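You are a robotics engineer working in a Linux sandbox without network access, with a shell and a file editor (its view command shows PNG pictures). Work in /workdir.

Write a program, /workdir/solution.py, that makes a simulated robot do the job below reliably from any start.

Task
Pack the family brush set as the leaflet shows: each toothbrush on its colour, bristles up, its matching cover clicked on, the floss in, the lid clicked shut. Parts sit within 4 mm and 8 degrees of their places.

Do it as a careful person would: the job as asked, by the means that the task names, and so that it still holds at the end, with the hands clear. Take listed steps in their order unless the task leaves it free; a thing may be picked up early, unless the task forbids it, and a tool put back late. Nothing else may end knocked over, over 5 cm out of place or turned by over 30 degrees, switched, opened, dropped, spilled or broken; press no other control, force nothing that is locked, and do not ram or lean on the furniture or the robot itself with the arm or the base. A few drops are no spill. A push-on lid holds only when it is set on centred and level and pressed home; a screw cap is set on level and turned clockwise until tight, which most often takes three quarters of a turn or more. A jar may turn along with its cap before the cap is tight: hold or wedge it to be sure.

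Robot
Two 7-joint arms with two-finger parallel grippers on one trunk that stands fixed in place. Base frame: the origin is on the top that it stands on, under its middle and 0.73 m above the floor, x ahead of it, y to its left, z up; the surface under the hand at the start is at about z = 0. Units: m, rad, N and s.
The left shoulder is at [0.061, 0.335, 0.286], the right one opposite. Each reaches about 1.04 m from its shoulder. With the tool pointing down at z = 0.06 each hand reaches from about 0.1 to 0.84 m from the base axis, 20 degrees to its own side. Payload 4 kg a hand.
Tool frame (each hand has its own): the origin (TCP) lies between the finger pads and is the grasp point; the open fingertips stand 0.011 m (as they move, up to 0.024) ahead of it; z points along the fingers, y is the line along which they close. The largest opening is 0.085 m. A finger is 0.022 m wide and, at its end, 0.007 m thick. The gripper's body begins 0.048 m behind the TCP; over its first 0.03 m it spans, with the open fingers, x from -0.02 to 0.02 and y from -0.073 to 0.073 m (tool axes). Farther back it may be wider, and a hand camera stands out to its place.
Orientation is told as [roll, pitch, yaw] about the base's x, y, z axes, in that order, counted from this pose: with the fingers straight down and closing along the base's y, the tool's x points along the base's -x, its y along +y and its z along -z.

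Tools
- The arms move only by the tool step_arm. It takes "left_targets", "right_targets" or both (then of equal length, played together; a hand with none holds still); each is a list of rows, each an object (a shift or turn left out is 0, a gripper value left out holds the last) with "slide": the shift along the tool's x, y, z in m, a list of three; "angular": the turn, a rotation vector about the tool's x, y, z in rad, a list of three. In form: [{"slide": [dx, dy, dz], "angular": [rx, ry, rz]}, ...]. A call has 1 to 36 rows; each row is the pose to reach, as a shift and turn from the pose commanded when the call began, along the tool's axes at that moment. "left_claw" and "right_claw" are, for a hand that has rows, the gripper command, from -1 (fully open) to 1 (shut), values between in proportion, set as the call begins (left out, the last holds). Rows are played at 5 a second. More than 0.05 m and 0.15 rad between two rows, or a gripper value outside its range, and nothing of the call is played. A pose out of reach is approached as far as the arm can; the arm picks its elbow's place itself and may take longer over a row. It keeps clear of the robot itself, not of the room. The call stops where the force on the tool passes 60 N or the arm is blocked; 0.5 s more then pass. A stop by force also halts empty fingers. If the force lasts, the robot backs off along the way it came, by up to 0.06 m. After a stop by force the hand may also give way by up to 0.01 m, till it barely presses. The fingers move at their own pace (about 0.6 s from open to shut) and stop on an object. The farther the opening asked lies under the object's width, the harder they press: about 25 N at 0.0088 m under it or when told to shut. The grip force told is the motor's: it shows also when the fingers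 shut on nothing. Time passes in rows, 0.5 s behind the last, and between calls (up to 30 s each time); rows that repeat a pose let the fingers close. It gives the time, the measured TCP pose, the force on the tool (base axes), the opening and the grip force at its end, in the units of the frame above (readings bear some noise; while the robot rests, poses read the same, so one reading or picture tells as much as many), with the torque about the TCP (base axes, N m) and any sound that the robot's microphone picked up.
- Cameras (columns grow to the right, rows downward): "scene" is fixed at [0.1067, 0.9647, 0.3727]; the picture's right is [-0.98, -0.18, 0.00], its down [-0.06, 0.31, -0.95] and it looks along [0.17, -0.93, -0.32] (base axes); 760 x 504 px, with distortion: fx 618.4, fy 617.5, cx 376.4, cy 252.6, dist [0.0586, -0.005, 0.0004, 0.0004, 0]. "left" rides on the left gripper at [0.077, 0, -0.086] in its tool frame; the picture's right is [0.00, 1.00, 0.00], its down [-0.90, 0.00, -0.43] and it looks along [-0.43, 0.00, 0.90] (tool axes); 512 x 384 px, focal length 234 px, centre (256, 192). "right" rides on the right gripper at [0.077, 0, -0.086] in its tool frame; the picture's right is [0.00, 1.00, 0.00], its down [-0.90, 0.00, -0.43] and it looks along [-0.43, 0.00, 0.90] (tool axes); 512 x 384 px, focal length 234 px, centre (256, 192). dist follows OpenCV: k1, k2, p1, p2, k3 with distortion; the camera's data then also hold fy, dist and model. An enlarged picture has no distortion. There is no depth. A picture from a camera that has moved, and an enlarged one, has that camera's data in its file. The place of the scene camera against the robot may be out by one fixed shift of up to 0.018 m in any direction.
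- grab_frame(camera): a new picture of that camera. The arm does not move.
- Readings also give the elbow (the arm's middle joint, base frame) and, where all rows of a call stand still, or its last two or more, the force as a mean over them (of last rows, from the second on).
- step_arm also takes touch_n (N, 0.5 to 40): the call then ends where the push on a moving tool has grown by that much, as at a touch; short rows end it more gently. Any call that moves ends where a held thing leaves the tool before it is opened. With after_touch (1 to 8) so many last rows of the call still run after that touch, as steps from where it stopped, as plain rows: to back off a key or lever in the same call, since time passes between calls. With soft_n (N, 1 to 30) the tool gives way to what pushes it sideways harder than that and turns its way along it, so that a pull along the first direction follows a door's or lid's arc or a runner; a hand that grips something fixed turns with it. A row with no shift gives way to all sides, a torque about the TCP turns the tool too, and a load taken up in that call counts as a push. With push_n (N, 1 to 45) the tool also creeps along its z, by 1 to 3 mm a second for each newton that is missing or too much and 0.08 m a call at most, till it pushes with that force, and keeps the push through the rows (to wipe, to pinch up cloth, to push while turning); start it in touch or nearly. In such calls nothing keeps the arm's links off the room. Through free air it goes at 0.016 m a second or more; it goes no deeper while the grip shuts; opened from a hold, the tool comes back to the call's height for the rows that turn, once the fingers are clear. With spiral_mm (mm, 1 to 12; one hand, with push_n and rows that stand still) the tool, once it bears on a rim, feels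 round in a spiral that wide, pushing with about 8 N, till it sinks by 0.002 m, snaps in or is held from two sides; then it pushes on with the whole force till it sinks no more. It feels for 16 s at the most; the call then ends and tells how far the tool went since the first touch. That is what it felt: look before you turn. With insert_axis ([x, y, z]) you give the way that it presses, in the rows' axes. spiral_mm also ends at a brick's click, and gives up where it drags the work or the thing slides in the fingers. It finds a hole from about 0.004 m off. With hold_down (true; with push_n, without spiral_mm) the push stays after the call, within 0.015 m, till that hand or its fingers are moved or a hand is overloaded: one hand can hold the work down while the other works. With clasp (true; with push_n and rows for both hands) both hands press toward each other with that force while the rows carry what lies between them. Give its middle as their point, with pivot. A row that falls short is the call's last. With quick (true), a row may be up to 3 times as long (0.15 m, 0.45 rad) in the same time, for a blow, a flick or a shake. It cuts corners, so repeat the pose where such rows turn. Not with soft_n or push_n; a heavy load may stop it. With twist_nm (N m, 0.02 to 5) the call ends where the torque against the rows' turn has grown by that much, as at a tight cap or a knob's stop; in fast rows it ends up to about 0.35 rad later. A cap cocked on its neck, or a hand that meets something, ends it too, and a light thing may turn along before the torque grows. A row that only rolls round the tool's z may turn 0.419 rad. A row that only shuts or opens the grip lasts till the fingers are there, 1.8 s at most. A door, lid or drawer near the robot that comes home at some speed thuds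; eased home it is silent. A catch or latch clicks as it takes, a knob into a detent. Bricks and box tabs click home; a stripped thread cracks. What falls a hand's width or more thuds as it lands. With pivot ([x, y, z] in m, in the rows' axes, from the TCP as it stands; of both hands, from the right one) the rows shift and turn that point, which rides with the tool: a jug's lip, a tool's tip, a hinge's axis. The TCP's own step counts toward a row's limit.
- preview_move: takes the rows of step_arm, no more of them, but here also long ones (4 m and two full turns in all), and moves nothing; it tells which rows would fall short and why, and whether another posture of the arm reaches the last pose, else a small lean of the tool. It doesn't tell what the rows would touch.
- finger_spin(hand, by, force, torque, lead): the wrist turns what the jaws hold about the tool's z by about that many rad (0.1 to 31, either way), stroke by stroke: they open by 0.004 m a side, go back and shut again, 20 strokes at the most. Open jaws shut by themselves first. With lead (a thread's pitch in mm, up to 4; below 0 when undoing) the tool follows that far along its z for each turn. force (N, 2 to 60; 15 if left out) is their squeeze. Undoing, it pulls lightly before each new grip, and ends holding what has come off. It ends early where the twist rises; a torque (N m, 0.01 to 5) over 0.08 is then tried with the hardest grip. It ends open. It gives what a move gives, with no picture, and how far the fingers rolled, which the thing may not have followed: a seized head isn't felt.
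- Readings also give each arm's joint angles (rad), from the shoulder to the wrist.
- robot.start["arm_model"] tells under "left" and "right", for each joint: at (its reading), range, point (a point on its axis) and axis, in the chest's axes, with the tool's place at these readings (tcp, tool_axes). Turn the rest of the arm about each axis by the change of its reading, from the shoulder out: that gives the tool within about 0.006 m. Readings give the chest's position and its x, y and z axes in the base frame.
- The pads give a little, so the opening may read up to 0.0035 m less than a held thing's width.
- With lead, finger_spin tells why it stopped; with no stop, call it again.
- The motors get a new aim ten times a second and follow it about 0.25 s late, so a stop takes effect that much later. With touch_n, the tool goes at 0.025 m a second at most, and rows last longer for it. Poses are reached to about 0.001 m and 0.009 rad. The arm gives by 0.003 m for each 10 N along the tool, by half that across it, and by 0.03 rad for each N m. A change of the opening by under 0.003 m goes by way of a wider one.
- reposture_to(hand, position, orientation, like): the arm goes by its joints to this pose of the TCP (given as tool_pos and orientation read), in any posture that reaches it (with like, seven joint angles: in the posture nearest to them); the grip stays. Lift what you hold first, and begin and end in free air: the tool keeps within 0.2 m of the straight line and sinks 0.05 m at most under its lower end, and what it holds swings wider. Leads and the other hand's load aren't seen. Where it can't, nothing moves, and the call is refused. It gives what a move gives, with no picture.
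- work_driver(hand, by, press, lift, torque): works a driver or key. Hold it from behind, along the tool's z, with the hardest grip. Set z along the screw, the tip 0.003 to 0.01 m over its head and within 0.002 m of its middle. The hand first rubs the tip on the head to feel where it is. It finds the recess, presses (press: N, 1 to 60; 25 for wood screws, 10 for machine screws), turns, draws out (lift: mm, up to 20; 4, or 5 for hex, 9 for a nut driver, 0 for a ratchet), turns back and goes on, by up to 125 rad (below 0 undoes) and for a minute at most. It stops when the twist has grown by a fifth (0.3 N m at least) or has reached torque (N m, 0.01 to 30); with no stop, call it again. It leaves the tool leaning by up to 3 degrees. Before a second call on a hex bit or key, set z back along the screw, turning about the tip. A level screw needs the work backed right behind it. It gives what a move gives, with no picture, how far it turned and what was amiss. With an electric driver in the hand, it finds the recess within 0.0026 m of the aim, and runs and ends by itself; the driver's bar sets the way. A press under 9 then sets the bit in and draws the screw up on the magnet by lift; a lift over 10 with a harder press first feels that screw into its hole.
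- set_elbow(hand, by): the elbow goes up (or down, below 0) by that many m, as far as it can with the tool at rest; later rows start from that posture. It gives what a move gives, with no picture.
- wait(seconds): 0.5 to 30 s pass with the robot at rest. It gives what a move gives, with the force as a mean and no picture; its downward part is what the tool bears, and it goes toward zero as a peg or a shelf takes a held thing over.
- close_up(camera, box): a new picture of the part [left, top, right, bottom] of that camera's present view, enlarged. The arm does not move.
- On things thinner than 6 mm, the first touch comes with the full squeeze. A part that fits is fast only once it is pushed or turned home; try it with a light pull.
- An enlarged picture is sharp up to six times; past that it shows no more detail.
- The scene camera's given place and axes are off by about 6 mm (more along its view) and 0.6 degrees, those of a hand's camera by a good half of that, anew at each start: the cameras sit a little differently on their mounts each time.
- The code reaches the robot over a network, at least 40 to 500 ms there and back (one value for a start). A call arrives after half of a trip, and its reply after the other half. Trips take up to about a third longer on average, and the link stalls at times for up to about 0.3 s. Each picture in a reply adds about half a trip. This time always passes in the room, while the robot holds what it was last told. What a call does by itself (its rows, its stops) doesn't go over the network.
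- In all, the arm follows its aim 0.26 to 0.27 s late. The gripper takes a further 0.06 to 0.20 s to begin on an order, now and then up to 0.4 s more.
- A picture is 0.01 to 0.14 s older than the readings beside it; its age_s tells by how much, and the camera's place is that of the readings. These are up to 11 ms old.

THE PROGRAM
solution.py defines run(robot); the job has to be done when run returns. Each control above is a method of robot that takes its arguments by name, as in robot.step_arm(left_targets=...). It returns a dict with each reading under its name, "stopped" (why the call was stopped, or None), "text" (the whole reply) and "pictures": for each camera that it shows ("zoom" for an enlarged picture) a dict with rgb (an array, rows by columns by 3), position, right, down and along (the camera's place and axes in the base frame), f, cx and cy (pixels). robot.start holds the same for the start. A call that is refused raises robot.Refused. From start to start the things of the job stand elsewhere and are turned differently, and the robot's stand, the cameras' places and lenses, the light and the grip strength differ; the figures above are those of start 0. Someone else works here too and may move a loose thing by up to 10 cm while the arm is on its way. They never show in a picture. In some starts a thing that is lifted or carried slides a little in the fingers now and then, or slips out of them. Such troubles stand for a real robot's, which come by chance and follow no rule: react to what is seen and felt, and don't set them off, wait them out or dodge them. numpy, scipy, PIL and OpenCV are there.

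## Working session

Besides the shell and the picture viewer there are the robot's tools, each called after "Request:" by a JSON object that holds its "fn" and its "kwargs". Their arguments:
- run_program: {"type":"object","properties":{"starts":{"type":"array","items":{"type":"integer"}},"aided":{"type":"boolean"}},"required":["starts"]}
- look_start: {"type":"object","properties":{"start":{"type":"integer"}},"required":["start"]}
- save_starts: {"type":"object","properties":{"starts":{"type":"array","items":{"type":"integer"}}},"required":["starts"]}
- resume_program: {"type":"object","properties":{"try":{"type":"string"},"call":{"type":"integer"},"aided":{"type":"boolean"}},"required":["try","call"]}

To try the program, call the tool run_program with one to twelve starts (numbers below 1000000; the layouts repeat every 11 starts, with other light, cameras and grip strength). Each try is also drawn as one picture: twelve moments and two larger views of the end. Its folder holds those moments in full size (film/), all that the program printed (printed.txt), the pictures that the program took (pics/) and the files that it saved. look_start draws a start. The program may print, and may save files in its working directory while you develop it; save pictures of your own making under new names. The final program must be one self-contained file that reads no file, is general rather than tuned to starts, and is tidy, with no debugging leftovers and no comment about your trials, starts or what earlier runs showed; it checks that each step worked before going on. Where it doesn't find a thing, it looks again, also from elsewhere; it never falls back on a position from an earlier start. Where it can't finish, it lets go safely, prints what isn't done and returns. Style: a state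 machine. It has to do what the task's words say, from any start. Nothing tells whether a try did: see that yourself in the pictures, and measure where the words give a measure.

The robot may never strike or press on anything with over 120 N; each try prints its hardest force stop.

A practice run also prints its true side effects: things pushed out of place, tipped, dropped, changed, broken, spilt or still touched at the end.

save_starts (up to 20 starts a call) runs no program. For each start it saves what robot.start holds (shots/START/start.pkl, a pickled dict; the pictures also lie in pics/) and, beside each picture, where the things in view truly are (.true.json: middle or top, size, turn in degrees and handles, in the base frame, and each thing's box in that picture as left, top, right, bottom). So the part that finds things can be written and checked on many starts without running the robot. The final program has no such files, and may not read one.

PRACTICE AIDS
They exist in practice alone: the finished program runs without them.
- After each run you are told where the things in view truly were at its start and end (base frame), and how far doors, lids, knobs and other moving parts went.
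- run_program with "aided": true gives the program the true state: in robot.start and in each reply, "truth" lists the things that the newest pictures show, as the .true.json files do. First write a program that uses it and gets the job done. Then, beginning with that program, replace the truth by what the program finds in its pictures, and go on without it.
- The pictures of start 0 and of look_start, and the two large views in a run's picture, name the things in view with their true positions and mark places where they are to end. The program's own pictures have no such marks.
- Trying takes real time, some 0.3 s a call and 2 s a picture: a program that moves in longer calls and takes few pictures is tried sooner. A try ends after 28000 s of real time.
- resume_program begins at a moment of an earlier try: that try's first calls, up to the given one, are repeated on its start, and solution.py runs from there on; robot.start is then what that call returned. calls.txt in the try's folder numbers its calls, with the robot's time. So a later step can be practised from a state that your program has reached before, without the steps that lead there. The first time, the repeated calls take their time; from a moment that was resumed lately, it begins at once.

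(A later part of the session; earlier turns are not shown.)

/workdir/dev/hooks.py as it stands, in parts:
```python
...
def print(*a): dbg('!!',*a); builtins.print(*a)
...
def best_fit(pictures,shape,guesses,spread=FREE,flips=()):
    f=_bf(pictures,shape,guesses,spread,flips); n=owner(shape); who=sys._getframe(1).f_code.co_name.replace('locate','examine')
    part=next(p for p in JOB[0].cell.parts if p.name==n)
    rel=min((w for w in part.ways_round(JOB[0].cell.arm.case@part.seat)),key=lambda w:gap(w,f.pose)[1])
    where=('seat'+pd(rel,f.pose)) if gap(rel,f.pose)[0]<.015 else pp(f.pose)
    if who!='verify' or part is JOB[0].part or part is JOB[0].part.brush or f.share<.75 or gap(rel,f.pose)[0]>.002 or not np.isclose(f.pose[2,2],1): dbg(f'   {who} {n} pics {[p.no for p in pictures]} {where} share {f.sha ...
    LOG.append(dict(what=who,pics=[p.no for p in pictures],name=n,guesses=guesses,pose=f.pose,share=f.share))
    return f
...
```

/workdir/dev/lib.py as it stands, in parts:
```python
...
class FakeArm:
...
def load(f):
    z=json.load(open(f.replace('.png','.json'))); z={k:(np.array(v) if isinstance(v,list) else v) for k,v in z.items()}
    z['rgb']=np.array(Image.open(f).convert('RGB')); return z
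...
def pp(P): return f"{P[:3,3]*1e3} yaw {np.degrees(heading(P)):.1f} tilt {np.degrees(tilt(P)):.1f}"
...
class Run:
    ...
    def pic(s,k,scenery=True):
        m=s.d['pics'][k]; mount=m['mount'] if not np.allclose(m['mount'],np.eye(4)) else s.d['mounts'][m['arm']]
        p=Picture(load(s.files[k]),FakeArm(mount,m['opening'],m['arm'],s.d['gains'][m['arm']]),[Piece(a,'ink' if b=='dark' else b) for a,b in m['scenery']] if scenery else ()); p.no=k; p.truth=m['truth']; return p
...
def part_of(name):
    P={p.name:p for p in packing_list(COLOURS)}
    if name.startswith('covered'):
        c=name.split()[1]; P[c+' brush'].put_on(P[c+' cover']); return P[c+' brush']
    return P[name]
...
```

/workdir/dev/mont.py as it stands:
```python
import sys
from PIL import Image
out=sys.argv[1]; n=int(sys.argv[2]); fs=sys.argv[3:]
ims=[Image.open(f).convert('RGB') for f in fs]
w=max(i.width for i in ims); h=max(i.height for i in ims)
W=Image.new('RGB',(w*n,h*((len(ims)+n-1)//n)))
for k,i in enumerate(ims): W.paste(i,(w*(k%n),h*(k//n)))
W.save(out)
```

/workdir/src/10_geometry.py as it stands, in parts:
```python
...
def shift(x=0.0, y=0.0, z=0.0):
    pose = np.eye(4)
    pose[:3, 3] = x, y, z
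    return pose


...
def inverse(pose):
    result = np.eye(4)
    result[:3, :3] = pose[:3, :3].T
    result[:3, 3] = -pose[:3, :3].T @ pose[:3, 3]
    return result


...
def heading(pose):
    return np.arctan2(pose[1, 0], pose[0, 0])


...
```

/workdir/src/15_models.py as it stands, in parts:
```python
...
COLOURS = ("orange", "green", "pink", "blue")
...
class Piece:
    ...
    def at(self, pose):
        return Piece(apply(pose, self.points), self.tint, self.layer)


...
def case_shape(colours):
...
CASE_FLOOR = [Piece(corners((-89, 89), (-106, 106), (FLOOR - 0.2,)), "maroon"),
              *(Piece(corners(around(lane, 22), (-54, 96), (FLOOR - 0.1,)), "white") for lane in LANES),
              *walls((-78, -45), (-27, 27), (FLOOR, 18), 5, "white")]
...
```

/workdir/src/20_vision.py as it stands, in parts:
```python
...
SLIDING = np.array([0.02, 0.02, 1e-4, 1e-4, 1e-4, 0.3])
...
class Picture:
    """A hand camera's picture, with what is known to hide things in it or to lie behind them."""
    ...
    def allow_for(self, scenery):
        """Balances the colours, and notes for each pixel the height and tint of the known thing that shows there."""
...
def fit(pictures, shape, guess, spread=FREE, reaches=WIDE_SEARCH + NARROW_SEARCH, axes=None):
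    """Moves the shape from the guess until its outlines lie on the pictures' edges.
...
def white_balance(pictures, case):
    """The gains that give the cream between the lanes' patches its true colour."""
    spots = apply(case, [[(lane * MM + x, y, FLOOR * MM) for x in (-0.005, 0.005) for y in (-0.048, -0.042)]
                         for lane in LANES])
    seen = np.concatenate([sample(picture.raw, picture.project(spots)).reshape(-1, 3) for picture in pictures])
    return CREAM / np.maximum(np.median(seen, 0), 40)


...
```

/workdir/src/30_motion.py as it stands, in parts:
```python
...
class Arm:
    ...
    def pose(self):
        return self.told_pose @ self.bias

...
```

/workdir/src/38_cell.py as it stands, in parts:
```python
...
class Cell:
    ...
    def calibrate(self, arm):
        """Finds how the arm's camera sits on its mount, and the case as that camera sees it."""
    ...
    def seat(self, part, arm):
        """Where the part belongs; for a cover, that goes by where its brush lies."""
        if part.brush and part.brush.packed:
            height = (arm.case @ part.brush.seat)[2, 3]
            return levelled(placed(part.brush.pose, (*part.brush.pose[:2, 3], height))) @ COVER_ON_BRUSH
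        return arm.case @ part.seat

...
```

Request:
{"fn": "run_program", "kwargs": {"starts": [6000,6001,6002,6003,6004,6005,6006,6007,6008,6009,6010,6011]}}

```text
start 6000: the program ran to its end; ended at 954 s after 668 calls; force stops 0; side effects: none; picture: runs/047_start6000/film.png
truly, at the start (base frame, m): blue toothbrush middle [0.265, 0.329, 0.026], turned -90.0 degrees; pink toothbrush middle [0.365, 0.329, 0.026], turned -90.0 degrees; green toothbrush middle [0.215, 0.329, 0.026], turned -90.0 degrees; orange toothbrush middle [0.315, 0.329, 0.026], turned -90.0 degrees; floss dispenser middle [0.161, 0.242, 0.017], turned -150.0 degrees; blue head cover middle [0.187, -0.12, 0.017], turned 5.0 degrees; pink head cover middle [0.181, 0.354, 0.017], turned -69.0 degrees; green head cover middle [0.334, 0.209, 0.017], turned -13.0 degrees; orange head cover middle [0.466, 0.192, 0.011], turned -65.0 degrees; brush case lid middle [0.36, -0.22, 0.032], turned -85.0 degrees; brush set board middle [0.31, 0.07, 0.012], turned -90.0 degrees; brush case middle [0.275, 0.07, 0.019], turned -90.0 degrees; brush set leaflet middle [0.61, 0.059, 0.133], turned -90.0 degrees
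truly, at the end (base frame, m): blue toothbrush middle [0.338, 0.071, 0.026], turned -90.0 degrees; pink toothbrush middle [0.308, 0.069, 0.026], turned -90.0 degrees; green toothbrush middle [0.279, 0.069, 0.026], turned -90.0 degrees; orange toothbrush middle [0.248, 0.069, 0.026], turned -90.0 degrees; floss dispenser middle [0.215, 0.07, 0.023], turned -90.0 degrees; blue head cover middle [0.338, -0.006, 0.028], turned -91.0 degrees; pink head cover middle [0.308, -0.008, 0.028], turned -90.0 degrees; green head cover middle [0.279, -0.008, 0.028], turned -90.0 degrees; orange head cover middle [0.248, -0.008, 0.028], turned 91.0 degrees; brush case lid middle [0.275, 0.07, 0.036], turned 90.0 degrees; blue plug middle [0.258, 0.772, 0.006], turned -90.0 degrees; slip printer middle [0.425, 0.84, 0.064], turned -90.0 degrees
The set is packed and the lid has clicked shut.

start 6001: the program ran to its end; ended at 719 s after 655 calls; force stops 0; side effects: none; picture: runs/047_start6001/film.png
truly, at the start (base frame, m): blue toothbrush middle [0.265, 0.229, 0.026], turned -90.0 degrees; pink toothbrush middle [0.365, 0.229, 0.026], turned -90.0 degrees; green toothbrush middle [0.215, 0.229, 0.026], turned -90.0 degrees; orange toothbrush middle [0.315, 0.229, 0.026], turned -90.0 degrees; floss dispenser middle [0.416, 0.274, 0.019], turned 133.0 degrees; blue head cover middle [0.462, 0.006, 0.01], turned -82.0 degrees; pink head cover middle [0.136, 0.041, 0.007], turned 64.0 degrees; green head cover middle [0.33, -0.168, 0.017], turned -31.0 degrees; orange head cover middle [0.144, -0.112, 0.007], turned -50.0 degrees; brush case lid middle [0.337, -0.358, 0.032], turned 66.0 degrees; brush set leaflet middle [0.591, -0.004, 0.133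], turned -89.0 degrees; brush set board middle [0.31, -0.03, 0.012], turned -90.0 degrees; brush case middle [0.275, -0.03, 0.019], turned -90.0 degrees; slip printer middle [0.425, 0.74, 0.064], turned -90.0 degrees; blue plug middle [0.258, 0.672, 0.006], turned -90.0 degrees
truly, at the end (base frame, m): blue toothbrush middle [0.339, -0.031, 0.026], turned -89.0 degrees; pink toothbrush middle [0.309, -0.031, 0.026], turned -90.0 degrees; green toothbrush middle [0.279, -0.03, 0.026], turned -90.0 degrees; orange toothbrush middle [0.248, -0.03, 0.026], turned -90.0 degrees; floss dispenser middle [0.215, -0.031, 0.023], turned -90.0 degrees; pink head cover middle [0.309, -0.108, 0.028], turned -90.0 degrees; green head cover middle [0.279, -0.107, 0.028], turned 90.0 degrees; orange head cover middle [0.249, -0.107, 0.028], turned 90.0 degrees; brush case lid middle [0.276, -0.03, 0.036], turned -90.0 degrees; blue plug middle [0.258, 0.672, 0.006], turned -90.0 degrees; slip printer middle [0.425, 0.74, 0.064], turned -90.0 degrees
Could not take it (orange cover): it is no longer where it was
The set is packed and the lid has clicked shut.

start 6002: the program ran to its end; ended at 1097 s after 927 calls; force stops 0; side effects: none; picture: runs/047_start6002/film.png
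truly, at the start (base frame, m): blue toothbrush middle [0.215, 0.379, 0.026], turned -90.0 degrees; pink toothbrush middle [0.315, 0.379, 0.026], turned -90.0 degrees; green toothbrush middle [0.165, 0.379, 0.026], turned -90.0 degrees; orange toothbrush middle [0.265, 0.379, 0.026], turned -90.0 degrees; floss dispenser middle [0.382, 0.339, 0.019], turned -115.0 degrees; blue head cover middle [0.411, 0.175, 0.013], turned 35.0 degrees; pink head cover middle [0.359, -0.025, 0.017], turned 151.0 degrees; green head cover middle [0.414, 0.127, 0.011], turned -44.0 degrees; orange head cover middle [0.372, 0.456, 0.017], turned -44.0 degrees; brush case lid middle [0.193, -0.116, 0.032], turned -169.0 degrees; brush set leaflet middle [0.557, 0.148, 0.133], turned -87.0 degrees; brush set board middle [0.26, 0.12, 0.012], turned -90.0 degrees; brush case middle [0.225, 0.12, 0.019], turned -90.0 degrees; slip printer middle [0.375, 0.89, 0.064], turned -90.0 degrees
truly, at the end (base frame, m): blue toothbrush middle [0.288, 0.12, 0.026], turned -90.0 degrees; pink toothbrush middle [0.258, 0.119, 0.026], turned -90.0 degrees; green toothbrush middle [0.228, 0.12, 0.026], turned -90.0 degrees; orange toothbrush middle [0.198, 0.12, 0.026], turned -90.0 degrees; floss dispenser middle [0.164, 0.12, 0.023], turned -90.0 degrees; blue head cover middle [0.288, 0.044, 0.028], turned 90.0 degrees; pink head cover middle [0.258, 0.042, 0.028], turned -91.0 degrees; green head cover middle [0.228, 0.044, 0.028], turned 90.0 degrees; orange head cover middle [0.199, 0.043, 0.028], turned -90.0 degrees; brush case lid middle [0.225, 0.12, 0.036], turned 90.0 degrees
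Could not find a part and measure how it lies (green brush): the right arm has no free way
Could not take it (green brush): it is no longer where it was
Could not take it (green brush): the fingers closed to 0.0 mm
Could not take it (green brush): it is no longer where it was
The set is packed and the lid has clicked shut.

start 6003: the program ran to its end; ended at 853 s after 636 calls; force stops 0; side effects: none; picture: runs/047_start6003/film.png
truly, at the start (base frame, m): blue toothbrush middle [0.265, 0.329, 0.026], turned -90.0 degrees; pink toothbrush middle [0.365, 0.329, 0.026], turned -90.0 degrees; green toothbrush middle [0.215, 0.329, 0.026], turned -90.0 degrees; orange toothbrush middle [0.315, 0.329, 0.026], turned -90.0 degrees; floss dispenser middle [0.461, 0.148, 0.016], turned -103.0 degrees; blue head cover middle [0.412, 0.31, 0.017], turned -88.0 degrees; pink head cover middle [0.418, 0.415, 0.017], turned -43.0 degrees; green head cover middle [0.456, -0.058, 0.015], turned 45.0 degrees; orange head cover middle [0.439, -0.141, 0.017], turned -4.0 degrees; brush case lid middle [0.244, -0.273, 0.031], turned 80.0 degrees; brush set board middle [0.31, 0.07, 0.012], turned -90.0 degrees; brush case middle [0.275, 0.07, 0.019], turned -90.0 degrees; brush set leaflet middle [0.61, 0.146, 0.133], turned -90.0 degrees; slip printer middle [0.425, 0.84, 0.064], turned -90.0 degrees; blue plug middle [0.258, 0.772, 0.006], turned -90.0 degrees
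truly, at the end (base frame, m): blue toothbrush middle [0.337, 0.069, 0.026], turned -90.0 degrees; pink toothbrush middle [0.307, 0.071, 0.026], turned -90.0 degrees; green toothbrush middle [0.277, 0.07, 0.026], turned -90.0 degrees; orange toothbrush middle [0.247, 0.069, 0.026], turned -90.0 degrees; floss dispenser middle [0.214, 0.07, 0.023], turned -90.0 degrees; blue head cover middle [0.338, -0.008, 0.028], turned -91.0 degrees; pink head cover middle [0.308, -0.006, 0.028], turned 89.0 degrees; green head cover middle [0.277, -0.007, 0.028], turned 90.0 degrees; orange head cover middle [0.247, -0.007, 0.028], turned -90.0 degrees; brush case lid middle [0.274, 0.07, 0.036], turned 90.0 degrees
Could not take it (blue cover): the fingers closed to 0.2 mm
The set is packed and the lid has clicked shut.

start 6004: the program ran to its end; ended at 722 s after 651 calls; force stops 0; side effects: none; picture: runs/047_start6004/film.png
truly, at the start (base frame, m): blue toothbrush middle [0.265, 0.429, 0.026], turned -90.0 degrees; pink toothbrush middle [0.365, 0.429, 0.026], turned -90.0 degrees; green toothbrush middle [0.215, 0.429, 0.026], turned -90.0 degrees; orange toothbrush middle [0.315, 0.429, 0.026], turned -90.0 degrees; blue head cover middle [0.389, 0.308, 0.017], turned 94.0 degrees; pink head cover middle [0.435, 0.349, 0.017], turned 7.0 degrees; green head cover middle [0.398, -0.014, 0.017], turned -116.0 degrees; orange head cover middle [0.418, -0.081, 0.017], turned 27.0 degrees; brush case lid middle [0.241, -0.113, 0.032], turned -15.0 degrees; brush case middle [0.275, 0.17, 0.019], turned -90.0 degrees; brush set board middle [0.31, 0.17, 0.012], turned -90.0 degrees; brush set leaflet middle [0.598, 0.207, 0.133],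 turned -95.0 degrees
truly, at the end (base frame, m): blue toothbrush middle [0.338, 0.17, 0.026], turned -90.0 degrees; pink toothbrush middle [0.308, 0.169, 0.026], turned -90.0 degrees; green toothbrush middle [0.278, 0.17, 0.026], turned -90.0 degrees; orange toothbrush middle [0.248, 0.169, 0.026], turned -90.0 degrees; floss dispenser middle [0.214, 0.169, 0.023], turned -90.0 degrees; blue head cover middle [0.339, 0.093, 0.028], turned -90.0 degrees; pink head cover middle [0.308, 0.092, 0.028], turned 90.0 degrees; green head cover middle [0.278, 0.093, 0.028], turned -90.0 degrees; orange head cover middle [0.249, 0.093, 0.028], turned 90.0 degrees; brush case lid middle [0.275, 0.17, 0.036], turned 90.0 degrees; slip printer middle [0.425, 0.94, 0.064], turned -90.0 degrees
The set is packed and the lid has clicked shut.

start 6005: the program ran to its end; ended at 861 s after 687 calls; force stops 0; side effects: none; picture: runs/047_start6005/film.png
truly, at the start (base frame, m): blue toothbrush middle [0.265, 0.429, 0.026], turned -90.0 degrees; pink toothbrush middle [0.365, 0.429, 0.026], turned -90.0 degrees; green toothbrush middle [0.215, 0.429, 0.026], turned -90.0 degrees; orange toothbrush middle [0.315, 0.429, 0.026], turned -90.0 degrees; floss dispenser middle [0.172, 0.471, 0.019], turned 107.0 degrees; blue head cover middle [0.229, -0.144, 0.017], turned 131.0 degrees; pink head cover middle [0.465, 0.446, 0.011], turned -60.0 degrees; green head cover middle [0.435, 0.388, 0.017], turned -12.0 degrees; orange head cover middle [0.302, 0.038, 0.017], turned -13.0 degrees; brush case lid middle [0.358, -0.119, 0.032], turned -89.0 degrees; brush set board middle [0.31, 0.17, 0.012], turned -90.0 degrees; brush case middle [0.275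, 0.17, 0.019], turned -90.0 degrees; brush set leaflet middle [0.613, 0.217, 0.133], turned -90.0 degrees; slip printer middle [0.425, 0.94, 0.064], turned -90.0 degrees; blue plug middle [0.258, 0.872, 0.006], turned -90.0 degrees
truly, at the end (base frame, m): blue toothbrush middle [0.337, 0.17, 0.026], turned -90.0 degrees; pink toothbrush middle [0.307, 0.169, 0.026], turned -90.0 degrees; green toothbrush middle [0.278, 0.167, 0.026], turned -90.0 degrees; orange toothbrush middle [0.247, 0.167, 0.026], turned -91.0 degrees; floss dispenser middle [0.213, 0.169, 0.023], turned -90.0 degrees; blue head cover middle [0.338, 0.093, 0.028], turned 90.0 degrees; pink head cover middle [0.307, 0.092, 0.028], turned -90.0 degrees; green head cover middle [0.278, 0.091, 0.028], turned -90.0 degrees; orange head cover middle [0.246, 0.091, 0.028], turned -90.0 degrees; brush case lid middle [0.274, 0.169, 0.036], turned 90.0 degrees
Could not take it (orange cover): the fingers closed to 0.0 mm
Could not take it (floss): it is no longer where it was
The set is packed and the lid has clicked shut.

start 6006: the program ran to its end; ended at 859 s after 655 calls; force stops 0; side effects: none; picture: runs/047_start6006/film.png
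truly, at the start (base frame, m): blue toothbrush middle [0.265, 0.429, 0.026], turned -90.0 degrees; pink toothbrush middle [0.365, 0.429, 0.026], turned -90.0 degrees; green toothbrush middle [0.215, 0.429, 0.026], turned -90.0 degrees; orange toothbrush middle [0.315, 0.429, 0.026], turned -90.0 degrees; floss dispenser middle [0.433, 0.367, 0.019], turned -70.0 degrees; blue head cover middle [0.149, 0.122, 0.01], turned 140.0 degrees; pink head cover middle [0.456, 0.17, 0.015], turned 127.0 degrees; green head cover middle [0.417, 0.235, 0.017], turned 87.0 degrees; orange head cover middle [0.164, 0.023, 0.015], turned 177.0 degrees; brush case lid middle [0.345, -0.161, 0.032], turned 28.0 degrees; brush case middle [0.275, 0.17, 0.019], turned -90.0 degrees; brush set board middle [0.31, 0.17, 0.012], turned -90.0 degrees; brush set leaflet middle [0.606, 0.216, 0.133], turned -87.0 degrees
truly, at the end (base frame, m): blue toothbrush middle [0.338, 0.17, 0.026], turned -90.0 degrees; pink toothbrush middle [0.308, 0.169, 0.026], turned -90.0 degrees; green toothbrush middle [0.278, 0.17, 0.026], turned -90.0 degrees; orange toothbrush middle [0.248, 0.169, 0.026], turned -90.0 degrees; floss dispenser middle [0.214, 0.171, 0.023], turned -90.0 degrees; blue head cover middle [0.338, 0.093, 0.028], turned 90.0 degrees; pink head cover middle [0.309, 0.093, 0.028], turned 89.0 degrees; green head cover middle [0.277, 0.093, 0.028], turned 90.0 degrees; orange head cover middle [0.248, 0.092, 0.028], turned -90.0 degrees; brush case lid middle [0.275, 0.171, 0.036], turned -90.0 degrees; blue plug middle [0.258, 0.872, 0.006], turned -90.0 degrees
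The set is packed and the lid has clicked shut.

start 6007: the program ran to its end; ended at 867 s after 722 calls; force stops 0; side effects: none; picture: runs/047_start6007/film.png
truly, at the start (base frame, m): blue toothbrush middle [0.265, 0.429, 0.026], turned -90.0 degrees; pink toothbrush middle [0.365, 0.429, 0.026], turned -90.0 degrees; green toothbrush middle [0.215, 0.429, 0.026], turned -90.0 degrees; orange toothbrush middle [0.315, 0.429, 0.026], turned -90.0 degrees; floss dispenser middle [0.085, 0.231, 0.009], turned -175.0 degrees; blue head cover middle [0.42, 0.084, 0.017], turned 29.0 degrees; pink head cover middle [0.455, 0.171, 0.015], turned 133.0 degrees; green head cover middle [0.281, 0.304, 0.017], turned -176.0 degrees; orange head cover middle [0.428, 0.422, 0.017], turned 103.0 degrees; brush case lid middle [0.331, -0.159, 0.032], turned 30.0 degrees; brush case middle [0.275, 0.17, 0.019], turned -90.0 degrees; brush set board middle [0.31, 0.17, 0.012], turned -90.0 degrees; brush set leaflet middle [0.603, 0.283, 0.133], turned -88.0 degrees
truly, at the end (base frame, m): blue toothbrush middle [0.339, 0.17, 0.026], turned -89.0 degrees; pink toothbrush middle [0.309, 0.17, 0.026], turned -90.0 degrees; green toothbrush middle [0.279, 0.17, 0.026], turned -90.0 degrees; orange toothbrush middle [0.249, 0.169, 0.026], turned -90.0 degrees; floss dispenser middle [0.214, 0.17, 0.023], turned -90.0 degrees; blue head cover middle [0.34, 0.093, 0.028], turned 91.0 degrees; pink head cover middle [0.309, 0.093, 0.028], turned -89.0 degrees; green head cover middle [0.28, 0.093, 0.028], turned 91.0 degrees; orange head cover middle [0.249, 0.093, 0.028], turned 90.0 degrees; brush case lid middle [0.276, 0.17, 0.036], turned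 -90.0 degrees; blue plug middle [0.258, 0.872, 0.006], turned -90.0 degrees
Could not put it in its place and press it home (lid): stopped in row 16 (right hand): the held thing left the tool; the commanded pose is now the measured one
The set is packed and the lid has clicked shut.

start 6008: the program ran to its end; ended at 861 s after 681 calls; force stops 0; side effects: none; picture: runs/047_start6008/film.png
truly, at the start (base frame, m): blue toothbrush middle [0.265, 0.229, 0.026], turned -90.0 degrees; pink toothbrush middle [0.365, 0.229, 0.026], turned -90.0 degrees; green toothbrush middle [0.215, 0.229, 0.026], turned -90.0 degrees; orange toothbrush middle [0.315, 0.229, 0.026], turned -90.0 degrees; floss dispenser middle [0.47, 0.226, 0.015], turned 39.0 degrees; blue head cover middle [0.154, -0.023, 0.007], turned 69.0 degrees; pink head cover middle [0.128, 0.198, 0.007], turned 133.0 degrees; green head cover middle [0.456, 0.048, 0.015], turned -33.0 degrees; orange head cover middle [0.447, -0.151, 0.017], turned 132.0 degrees; brush case lid middle [0.359, -0.33, 0.032], turned 94.0 degrees; brush set board middle [0.31, -0.03, 0.012], turned -90.0 degrees; brush case middle [0.275, -0.03, 0.019], turned -90.0 degrees; brush set leaflet middle [0.612, -0.035, 0.133], turned -92.0 degrees; slip printer middle [0.425, 0.74, 0.064], turned -90.0 degrees; blue plug middle [0.258, 0.672, 0.006], turned -90.0 degrees
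truly, at the end (base frame, m): blue toothbrush middle [0.337, -0.03, 0.026], turned -90.0 degrees; pink toothbrush middle [0.308, -0.031, 0.026], turned -90.0 degrees; green toothbrush middle [0.278, -0.03, 0.026], turned -90.0 degrees; orange toothbrush middle [0.247, -0.031, 0.026], turned -90.0 degrees; floss dispenser middle [0.214, -0.031, 0.023], turned -90.0 degrees; blue head cover middle [0.337, -0.107, 0.028], turned -91.0 degrees; pink head cover middle [0.308, -0.107, 0.028], turned -90.0 degrees; green head cover middle [0.278, -0.107, 0.028], turned 89.0 degrees; orange head cover middle [0.247, -0.108, 0.028], turned 90.0 degrees; brush case lid middle [0.275, -0.031, 0.036], turned -90.0 degrees; blue plug middle [0.258, 0.672, 0.006], turned -90.0 degrees; slip printer middle [0.425, 0.74, 0.064], turned -90.0 degrees
The set is packed and the lid has clicked shut.

start 6009: the program ran to its end; ended at 1160 s after 933 calls; force stops 0; side effects: none; picture: runs/047_start6009/film.png
truly, at the start (base frame, m): blue toothbrush middle [0.265, 0.229, 0.026], turned -90.0 degrees; pink toothbrush middle [0.365, 0.229, 0.026], turned -90.0 degrees; green toothbrush middle [0.215, 0.229, 0.026], turned -90.0 degrees; orange toothbrush middle [0.315, 0.229, 0.026], turned -90.0 degrees; floss dispenser middle [0.145, 0.145, 0.014], turned 148.0 degrees; blue head cover middle [0.455, -0.054, 0.015], turned -135.0 degrees; pink head cover middle [0.386, -0.226, 0.017], turned 69.0 degrees; green head cover middle [0.465, -0.226, 0.01], turned 110.0 degrees; orange head cover middle [0.466, 0.199, 0.01], turned 102.0 degrees; brush case lid middle [0.248, -0.38, 0.03], turned -164.0 degrees; brush set board middle [0.31, -0.03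, 0.012], turned -90.0 degrees; brush case middle [0.275, -0.03, 0.019], turned -90.0 degrees; brush set leaflet middle [0.603, 0.039, 0.133], turned -94.0 degrees
truly, at the end (base frame, m): blue toothbrush middle [0.338, -0.032, 0.026], turned -90.0 degrees; pink toothbrush middle [0.308, -0.031, 0.026], turned -90.0 degrees; green toothbrush middle [0.278, -0.032, 0.026], turned -89.0 degrees; orange toothbrush middle [0.249, -0.027, 0.026], turned -89.0 degrees; floss dispenser middle [0.215, -0.03, 0.023], turned -90.0 degrees; blue head cover middle [0.339, -0.108, 0.028], turned 90.0 degrees; pink head cover middle [0.308, -0.108, 0.028], turned -90.0 degrees; green head cover middle [0.279, -0.108, 0.028], turned 89.0 degrees; orange head cover middle [0.25, -0.104, 0.028], turned 90.0 degrees; brush case lid middle [0.275, -0.031, 0.036], turned 90.0 degrees
Could not put it in its place and press it home (orange cover): stopped in row 12 (left hand): the held thing left the tool; the commanded pose is now the measured one
Could not make room for the hand (orange cover): no grip reaches it
Could not set it down, to take it anew (orange cover): it has slipped
Could not set it down, to take it anew (orange cover): stopped in row 1 (left hand): the held thing left the tool; the commanded pose is now the measured one
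The set is packed and the lid has clicked shut.

start 6010: the program ran to its end; ended at 840 s after 729 calls; force stops 0; side effects: none; picture: runs/047_start6010/film.png
truly, at the start (base frame, m): blue toothbrush middle [0.265, 0.329, 0.026], turned -90.0 degrees; pink toothbrush middle [0.365, 0.329, 0.026], turned -90.0 degrees; green toothbrush middle [0.215, 0.329, 0.026], turned -90.0 degrees; orange toothbrush middle [0.315, 0.329, 0.026], turned -90.0 degrees; floss dispenser middle [0.413, 0.322, 0.019], turned -21.0 degrees; blue head cover middle [0.184, -0.071, 0.017], turned 43.0 degrees; pink head cover middle [0.41, 0.134, 0.017], turned -144.0 degrees; green head cover middle [0.399, -0.046, 0.017], turned -47.0 degrees; orange head cover middle [0.428, 0.073, 0.017], turned -22.0 degrees; brush case lid middle [0.331, -0.205, 0.032], turned 104.0 degrees; brush set leaflet middle [0.606, 0.052, 0.133], turned -91.0 degrees; brush set board middle [0.31, 0.07, 0.012], turned -90.0 degrees; brush case middle [0.275, 0.07, 0.019], turned -90.0 degrees; slip printer middle [0.425, 0.84, 0.064], turned -90.0 degrees
truly, at the end (base frame, m): blue toothbrush middle [0.339, 0.068, 0.026], turned -90.0 degrees; pink toothbrush middle [0.309, 0.069, 0.026], turned -90.0 degrees; green toothbrush middle [0.279, 0.071, 0.026], turned -90.0 degrees; orange toothbrush middle [0.248, 0.069, 0.026], turned -90.0 degrees; floss dispenser middle [0.214, 0.069, 0.023], turned -90.0 degrees; blue head cover middle [0.338, -0.009, 0.028], turned 90.0 degrees; pink head cover middle [0.308, -0.007, 0.028], turned -90.0 degrees; green head cover middle [0.279, -0.006, 0.028], turned 91.0 degrees; orange head cover middle [0.248, -0.008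, 0.028], turned 89.0 degrees; brush case lid middle [0.276, 0.07, 0.036], turned 90.0 degrees; blue plug middle [0.258, 0.772, 0.006], turned -90.0 degrees; slip printer middle [0.425, 0.84, 0.064], turned -90.0 degrees
Could not take it (floss): it is no longer where it was
The set is packed and the lid has clicked shut.

start 6011: the program ran to its end; ended at 744 s after 643 calls; force stops 0; side effects: none; picture: runs/047_start6011/film.png
truly, at the start (base frame, m): blue toothbrush middle [0.265, 0.329, 0.026], turned -90.0 degrees; pink toothbrush middle [0.365, 0.329, 0.026], turned -90.0 degrees; green toothbrush middle [0.215, 0.329, 0.026], turned -90.0 degrees; orange toothbrush middle [0.315, 0.329, 0.026], turned -90.0 degrees; floss dispenser middle [0.161, 0.242, 0.017], turned -150.0 degrees; pink head cover middle [0.181, 0.354, 0.017], turned -69.0 degrees; green head cover middle [0.334, 0.209, 0.017], turned -13.0 degrees; orange head cover middle [0.466, 0.192, 0.011], turned -65.0 degrees; brush case lid middle [0.36, -0.22, 0.032], turned -85.0 degrees; brush set board middle [0.31, 0.07, 0.012], turned -90.0 degrees; brush case middle [0.275, 0.07, 0.019], turned -90.0 degrees; brush set leaflet middle [0.61, 0.059, 0.133], turned -90.0 degrees; slip printer middle [0.425, 0.84, 0.064], turned -90.0 degrees; blue plug middle [0.258, 0.772, 0.006], turned -90.0 degrees
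truly, at the end (base frame, m): blue toothbrush middle [0.337, 0.069, 0.026], turned -90.0 degrees; pink toothbrush middle [0.307, 0.069, 0.026], turned -91.0 degrees; green toothbrush middle [0.277, 0.068, 0.026], turned -90.0 degrees; orange toothbrush middle [0.248, 0.069, 0.026], turned -89.0 degrees; floss dispenser middle [0.214, 0.07, 0.023], turned -90.0 degrees; blue head cover middle [0.337, -0.007, 0.028], turned -90.0 degrees; pink head cover middle [0.307, -0.007, 0.028], turned 90.0 degrees; green head cover middle [0.277, -0.008, 0.028], turned 90.0 degrees; orange head cover middle [0.248, -0.008, 0.028], turned -90.0 degrees; brush case lid middle [0.274, 0.07, 0.036], turned 90.0 degrees
The set is packed and the lid has clicked shut.
```

```bash
cd /workdir && cat /tmp/last.py; python3 /tmp/last.py 047 || python3 /tmp/last.py 47; cat > /tmp/meas.py <<'EOF'
from lib import *
run,cx,cy=sys.argv[1],float(sys.argv[2]),float(sys.argv[3])
files=sorted(glob.glob(f'/workdir/runs/{run}/pics/*_zoom.png'),key=lambda f:int(f.split('/')[-1].split('_')[0]))
cs=case_shape(COLOURS); case=shift(cx,cy,0)
cal={}
for name,fs in (('right',files[:7]),('left',files[7:14])):
    arm=FakeArm(); ps=[Picture(load(f),arm) for f in fs]
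    m,c,s=calibrate(ps,cs,case); arm.mount=m; arm.gains=white_balance(ps,c); cal[name]=(arm,c); print(name,pp(c),round(s,2))
parts=[part_of(f'covered {c} brush') for c in COLOURS]
def measure(fs,which=parts):
    best=None
    for name,(arm,c) in cal.items():
        scen=[q.at(c@p.seat) for p in parts for q in p.shape]
        ps=[Picture(load(f),arm,[q.at(c) for q in CASE_FLOOR+cs]+scen) for f in fs]
        f=fit(ps,cs,c,SLIDING)
        if best is None or f.share>best[0].share: best=f,ps,name
    f,ps,name=best; out=[]
    for p in which:
        for q in ps: q.allow_for([q.at(f.pose) for q in CASE_FLOOR+cs]+[q.at(f.pose@o.seat) for o in parts if o is not p for q in o.shape])
        g=best_fit(ps,p.shape,[f.pose@p.seat]); d=inverse(f.pose@p.seat)@g.pose
        out.append(f"{p.tint} {np.round(d[:3,3]*1e3,1)} {np.degrees(heading(d)):.1f} ({g.share:.2f})")
    print([x.split('/')[-1][:4] for x in fs],name,f'case {f.pose[:2,3]*1e3} {f.share:.2f}',' | '.join(out))
nums=[int(f.split('/')[-1].split('_')[0]) for f in files]
for i in range(len(files)-2):
    if nums[i]>int(sys.argv[4]) and nums[i+2]-nums[i]<=8 and nums[i+1]-nums[i]>1 and load(files[i])['position'][2]>0.22 and load(files[i+2])['position'][2]>0.22: measure(files[i:i+3])
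EOF
./py /tmp/meas.py 047_start6009 0.275 -0.03 560
```

```text
import sys,glob,os
from PIL import Image, ImageDraw
run=sys.argv[1]; ds=sorted(glob.glob(f'/workdir/runs/{run}_start*'))
W,H=512,384; cols=4; rows=(len(ds)+cols-1)//cols
M=Image.new('RGB',(W*cols,H*rows))
for i,d in enumerate(ds):
    ps=sorted(glob.glob(d+'/pics/*.png'),key=lambda p:int(os.path.basename(p).split('_')[0]))
    im=Image.open(ps[int(sys.argv[2]) if len(sys.argv)>2 else -1]).convert('RGB').resize((W,H)); ImageDraw.Draw(im).text((5,5),os.path.basename(d),fill=(255,255,0))
    M.paste(im,(W*(i%cols),H*(i//cols)))
M.save('/tmp/last.png')
right [275.75 -29.9    0.3 ] yaw -0.0 tilt 0.0 0.99
left [276.23 -30.93   0.62] yaw -0.0 tilt 0.0 0.99
['617_', '620_', '623_'] left case [276.32 -31.09] 0.97 orange [ 0.6 -0.6  0.4] 0.0 (0.64) | green [ 1.4 -0.2  0.5] 0.1 (0.24) | pink [0.4 0.4 0.4] 0.1 (0.62) | blue [ 0.6 -0.4  0.8] 0.2 (0.67)
['654_', '657_', '660_'] left case [276.5  -31.28] 0.88 orange [ 0.5 -0.4 -0.2] -0.2 (0.67) | green [ 0.4 -0.3 -0.4] -0.3 (0.68) | pink [-0.5  0.4  0.4] -0.0 (0.64) | blue [ 0.3 -0.6  0.4] 0.3 (0.69)
['726_', '729_', '732_'] left case [275.95 -30.89] 0.97 orange [ 0.1  0.2 -0. ] 0.3 (0.89) | green [-0.8 -0.4 -0.1] -0.2 (0.66) | pink [-1.2  0.3  0.4] -0.0 (0.72) | blue [-1.2 -0.5  0. ] 0.0 (0.69)
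['792_', '795_', '798_'] left case [275.95 -31.07] 0.98 orange [0.1 0.2 0. ] 0.3 (0.87) | green [-0.7 -0.  -0.2] 0.4 (0.93) | pink [-1.1  0.3  0.1] -0.0 (0.73) | blue [-1.1 -0.5 -0.2] 0.1 (0.68)
['835_', '838_', '841_'] left case [275.97 -31.13] 0.97 orange [0.1 0.2 0.1] 0.3 (0.88) | green [-0.6 -0.1 -0.1] 0.4 (0.92) | pink [-0.2 -0.1  0.4] -0.4 (0.96) | blue [-1.2 -0.5 -0.2] 0.0 (0.68)
['902_', '905_', '908_'] left case [275.94 -31.09] 0.94 orange [-0.1  0.2 -0.1] 0.3 (0.86) | green [-0.7 -0.1 -0.2] 0.4 (0.93) | pink [-0.3 -0.1  0.2] -0.4 (0.97) | blue [-0.8  0.2  0.1] 0.4 (0.97)
['939_', '942_', '945_'] right case [275.19 -30.06] 0.84 orange [ 0.   0.2 -0.3] 0.3 (0.91) | green [-0.6 -0.2 -0.4] 0.6 (0.91) | pink [-0.1 -0.2  0.1] -0.3 (0.91) | blue [-0.8 -0.  -0.1] 0.4 (0.92)
['975_', '979_', '982_'] right case [275.98 -30.29] 0.34 orange [ 3.9 -0.2 -0.9] 0.3 (0.63) | green [-0.9 -0.1 -1.2] 0.5 (0.29) | pink [-0.1 -0.2 -0.2] -0.3 (0.91) | blue [-0.7  0.1 -0.5] 0.3 (0.93)
```

View /tmp/last.png

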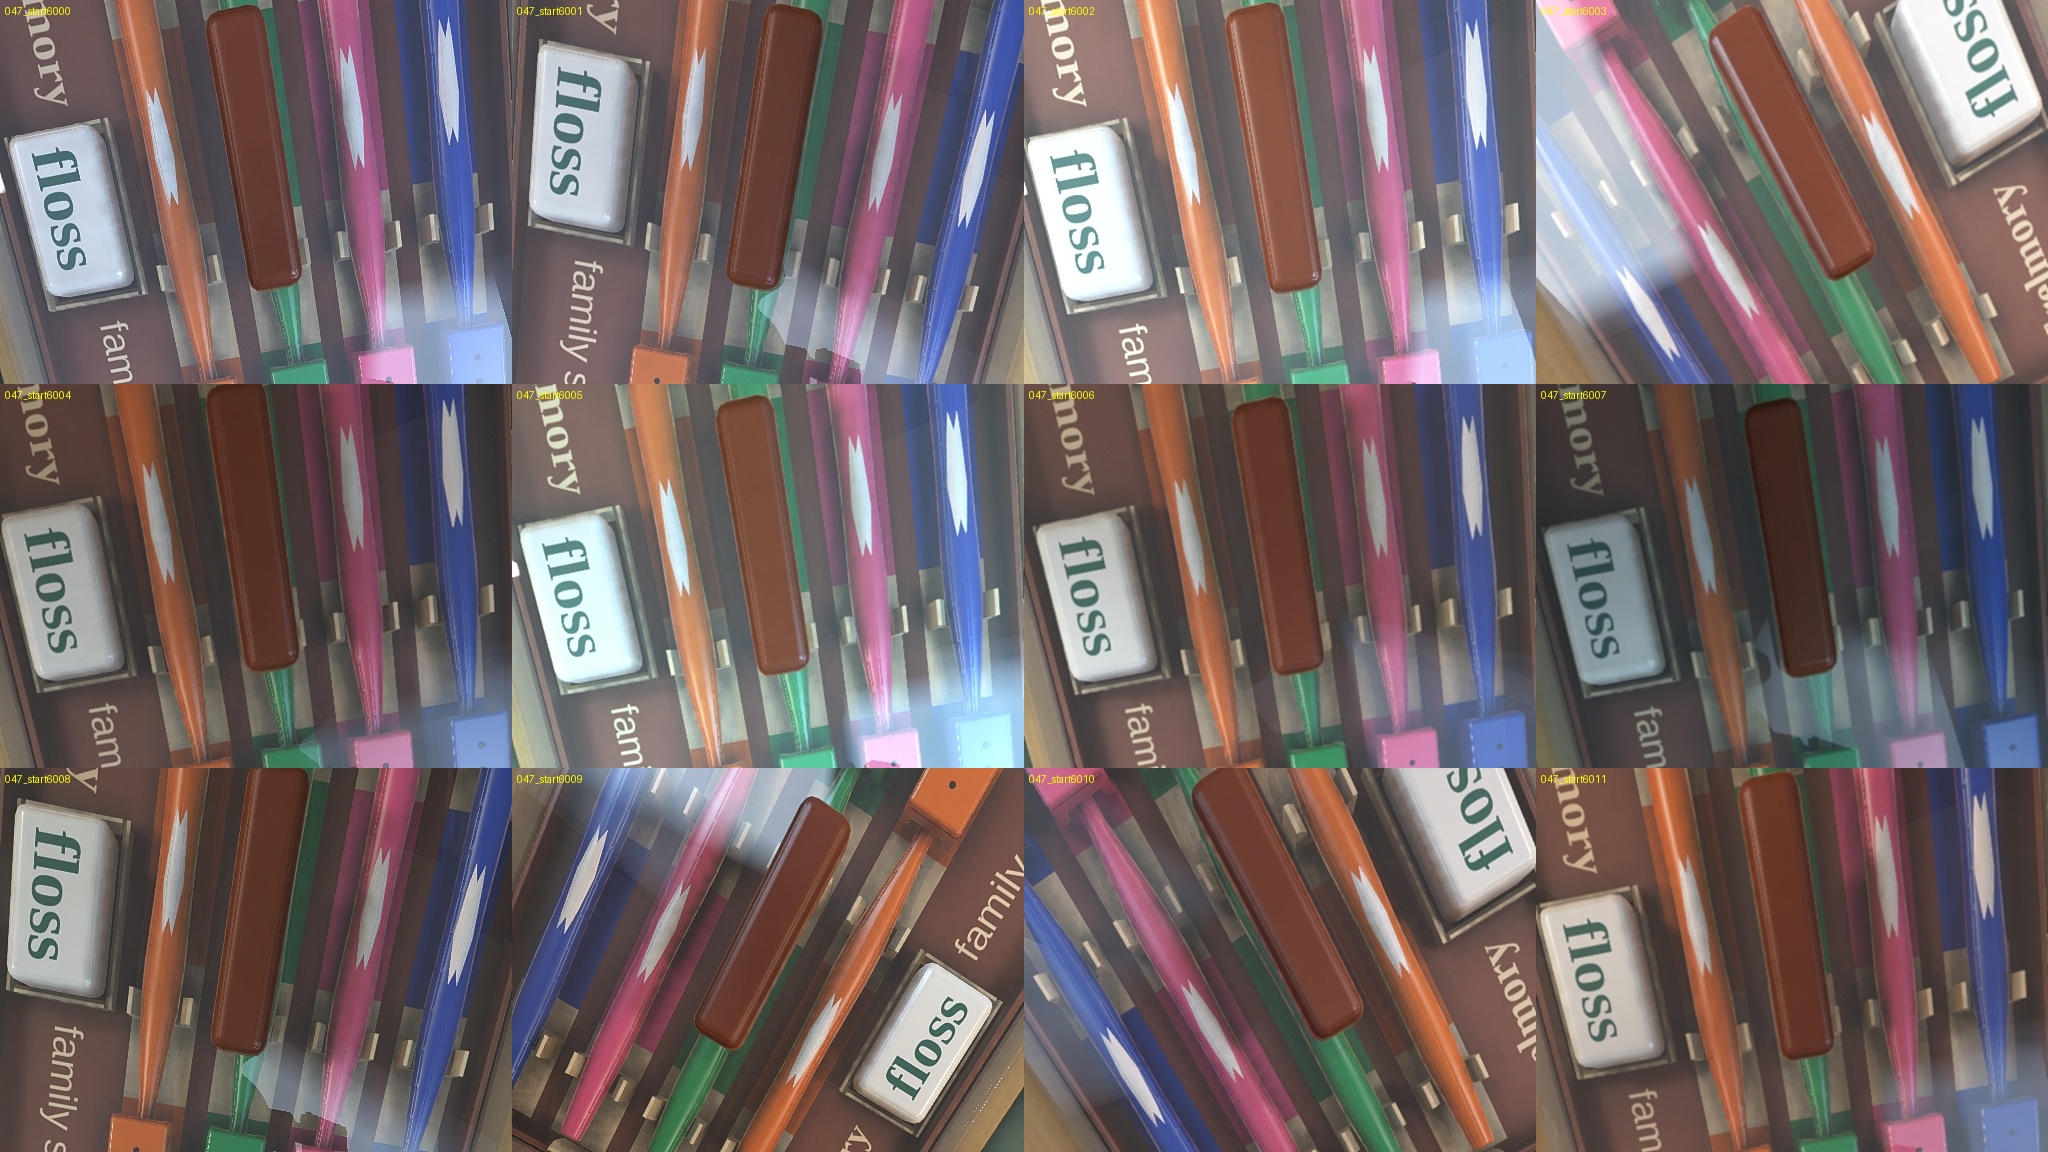

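```bash
cd /workdir && ls runs/047_start6009/pics/*.png | sed 's/.*\///' | sort -n | tail -9 | tr '\n' ' '; tail -42 runs/047_start6009/calls.txt | tr '\n' ';'; echo; P=runs/047_start6009/pics; python3 dev/mont.py /tmp/a.png 3 $(ls $P/*.png | sort -t/ -k4 -n | tail -6)
cat > /tmp/lidshift.py <<'EOF'
from lib import *
from multiprocessing import Pool
cs=case_shape(COLOURS); parts=[part_of(f'covered {c} brush') for c in COLOURS]
def one(d):
    n,st=d.split('/')[-1].split('_start'); R=Run(int(n),st)
    ver=[l for l in R.log if l['what']=='verify' and l['name'].startswith('covered')][-4:]
    ex=[l for l in R.log if l['name']=='lid' and l['what']=='examine'][-1]
    res=[]
    for ks in (ver[0]['pics'],ex['pics']):
        ps=[R.pic(k,False) for k in ks]; c=R.d['cases'][ps[0].arm.name]; out=[]
        for p in parts:
            for q in ps: q.allow_for([q.at(c) for q in CASE_FLOOR+cs]+[q.at(c@o.seat) for o in parts if o is not p for q in o.shape])
            g=max((fit(ps,p.shape,c@p.seat@shift(x),SLIDING) for x in (-.002,.002)),key=lambda g:g.merit); out.append((inverse(c@p.seat)@g.pose)[0,3]*1e3)
        res.append(np.array(out))
    dl=res[1]-res[0]; dl-=np.median(dl)
    return f"{d.split('/')[-1]} before {np.round(res[0],1)} shift {np.round(dl,1)}"
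with Pool(2) as P:
    for r in P.imap(one,sorted(glob.glob('/workdir/runs/03[789]_start*'))): print(r,flush=True)
EOF
timeout 500 ./py /tmp/lidshift.py
```

```text
924_zoom.png 939_zoom.png 942_zoom.png 945_zoom.png 950_zoom.png 958_zoom.png 975_zoom.png 979_zoom.png 982_zoom.png 892 1102.8 s preview_move;893 1107.8 s step_arm;894 1108.0 s close_up;895 1109.1 s step_arm;896 1110.0 s step_arm;897 1112.2 s step_arm;898 1113.5 s step_arm;899 1115.1 s step_arm;900 1115.3 s preview_move;901 1119.6 s step_arm;902 1119.8 s close_up;903 1121.2 s step_arm;904 1122.1 s step_arm;905 1123.0 s step_arm;906 1127.0 s step_arm;907 1128.2 s step_arm;908 1129.3 s step_arm;909 1130.5 s step_arm;910 1131.6 s step_arm;911 1132.8 s step_arm;912 1133.9 s step_arm;913 1135.7 s step_arm;914 1137.4 s step_arm;915 1137.7 s preview_move;916 1137.9 s preview_move;917 1140.1 s step_arm;918 1140.3 s close_up;919 1141.7 s set_elbow;920 1142.0 s preview_move;921 1143.7 s step_arm;922 1143.9 s close_up;923 1144.2 s preview_move;924 1145.8 s step_arm;925 1146.0 s close_up;926 1146.6 s preview_move;927 1153.1 s step_arm;928 1154.5 s set_elbow;929 1154.8 s preview_move;930 1155.7 s step_arm;931 1158.7 s reposture_to;932 1158.9 s preview_move;933 1160.1 s step_arm;
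037_start200 before [ 1.2  1.4 -0.6  0. ] shift [-1.1 -0.3  0.3  0.3]
037_start201 before [-0.8  0.3  0.1 -0.5] shift [ 0.3  0.  -0.  -0.2]
037_start202 before [ 1.1 -0.4 -0.6  0.4] shift [-0.8  0.1 -0.1  0.8]
037_start203 before [ 0.5  1.  -2.   1.9] shift [-1.3  0.  -0.   0.1]
037_start204 before [-1.5  0.8 -1.  -0. ] shift [-1.  22.4  0.1 -0.1]
037_start205 before [-1.1 -1.2  0.9  1.3] shift [ 0.3 -0.2  0.2 -0.2]
037_start206 before [-0.3  0.2 -1.4 -0.4] shift [-0.5  0.  -0.   0.9]
037_start207 before [-1.9 -0.2 -0.2 -1.7] shift [ 0.9 -0.4  0.1 -0.1]
037_start208 before [ 0.3 -0.3  0.6  1. ] shift [-0.2  4.8 -0.3  0.2]
037_start209 before [-2.3 -1.1 -2.   0.1] shift [ 0.3 -0.1  0.  -0. ]
037_start210 before [-0.5 -1.   0.4  1.4] shift [-0.9 16.1 -0.1  0.1]
038_start1211 before [ 0.8 -0.3  0.2  0.9] shift [-0.6 17.   0.1 -0.1]
038_start1212 before [ 0.1 -2.1 -1.5 -1. ] shift [-0.2  2.   0.  -0. ]
038_start1213 before [-1.1 -0.7  0.9  2.3] shift [-0.9  8.9 -0.4  0.4]
038_start1214 before [0.7 0.4 0.6 1.2] shift [-0.9 -0.1  0.1  0.5]
038_start1215 before [ 0.4 -0.8 -0.4 -0.1] shift [-1.3 22.3 -0.1  0.1]
038_start1216 before [-0.4 -0.8  2.1  0.7] shift [-0.5  0.9 -0.4  0.4]
038_start1217 before [-0.6  1.   1.   1. ] shift [ 0.1  0.2 -0.1 -0.1]
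038_start1218 before [0.9 0.4 0.4 0.2] shift [-0.7  0.1 -0.1  0.8]
038_start1219 before [-1.5 -0.2  0.2  0.1] shift [-0.2 -2.9  0.2  0.3]
038_start1220 before [-1.3  0.3  0.4  0.4] shift [ 0.3  0.1 -0.1 -0.1]
038_start1221 before [-0.   0.2 -0.1 -0.3] shift [-0.1  0.  -0.   0.1]
038_start1222 before [ 0.4 -0.6  1.3 -1. ] shift [-0.4 16.1 -0.1  0.1]
039_start3300 before [-1.  -1.4  1.1 -1.2] shift [ 0.2 -0.3 -0.   0. ]
039_start3301 before [ 0.6 -0.5 -1.1 -0.7] shift [-0.1  7.6 -0.1  0.1]
039_start3302 before [-1.3 -2.1 -1.2 -1. ] shift [-0.7  0.3  0.3 -0.3]
039_start3303 before [ 0.8 -0.8  0.4 -1.8] shift [-0.1 -3.9  0.9  0.1]
039_start3304 before [-1.6 -0.5  1.  -0.8] shift [-0.8  0.8 -0.6  0.6]
039_start3305 before [ 1.5 -0.1  0.4  1.5] shift [ 0.6 -0.7  0.1 -0.1]
039_start3306 before [-1.3  1.6 -0.9 -1.1] shift [-0.3  0.2  0.7 -0.2]
039_start3307 before [-0.3  0.   0.8 -0.5] shift [-0.9  0.2  0.  -0. ]
039_start3308 before [-0.3  0.3  0.2 -0.2] shift [-0.4  0.3 -0.3  0.7]
039_start3309 before [-0.1 -0.7 -0.7 -0.4] shift [ 0.2  0.  -0.  -0. ]
039_start3310 before [ 1.4 -0.1  2.4  2. ] shift [-0.2 18.8  0.2 -0.5]
039_start3311 before [ 1.7 -0.8  0.3  0.5] shift [ 0.3 -0.  -0.2  0. ]
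```

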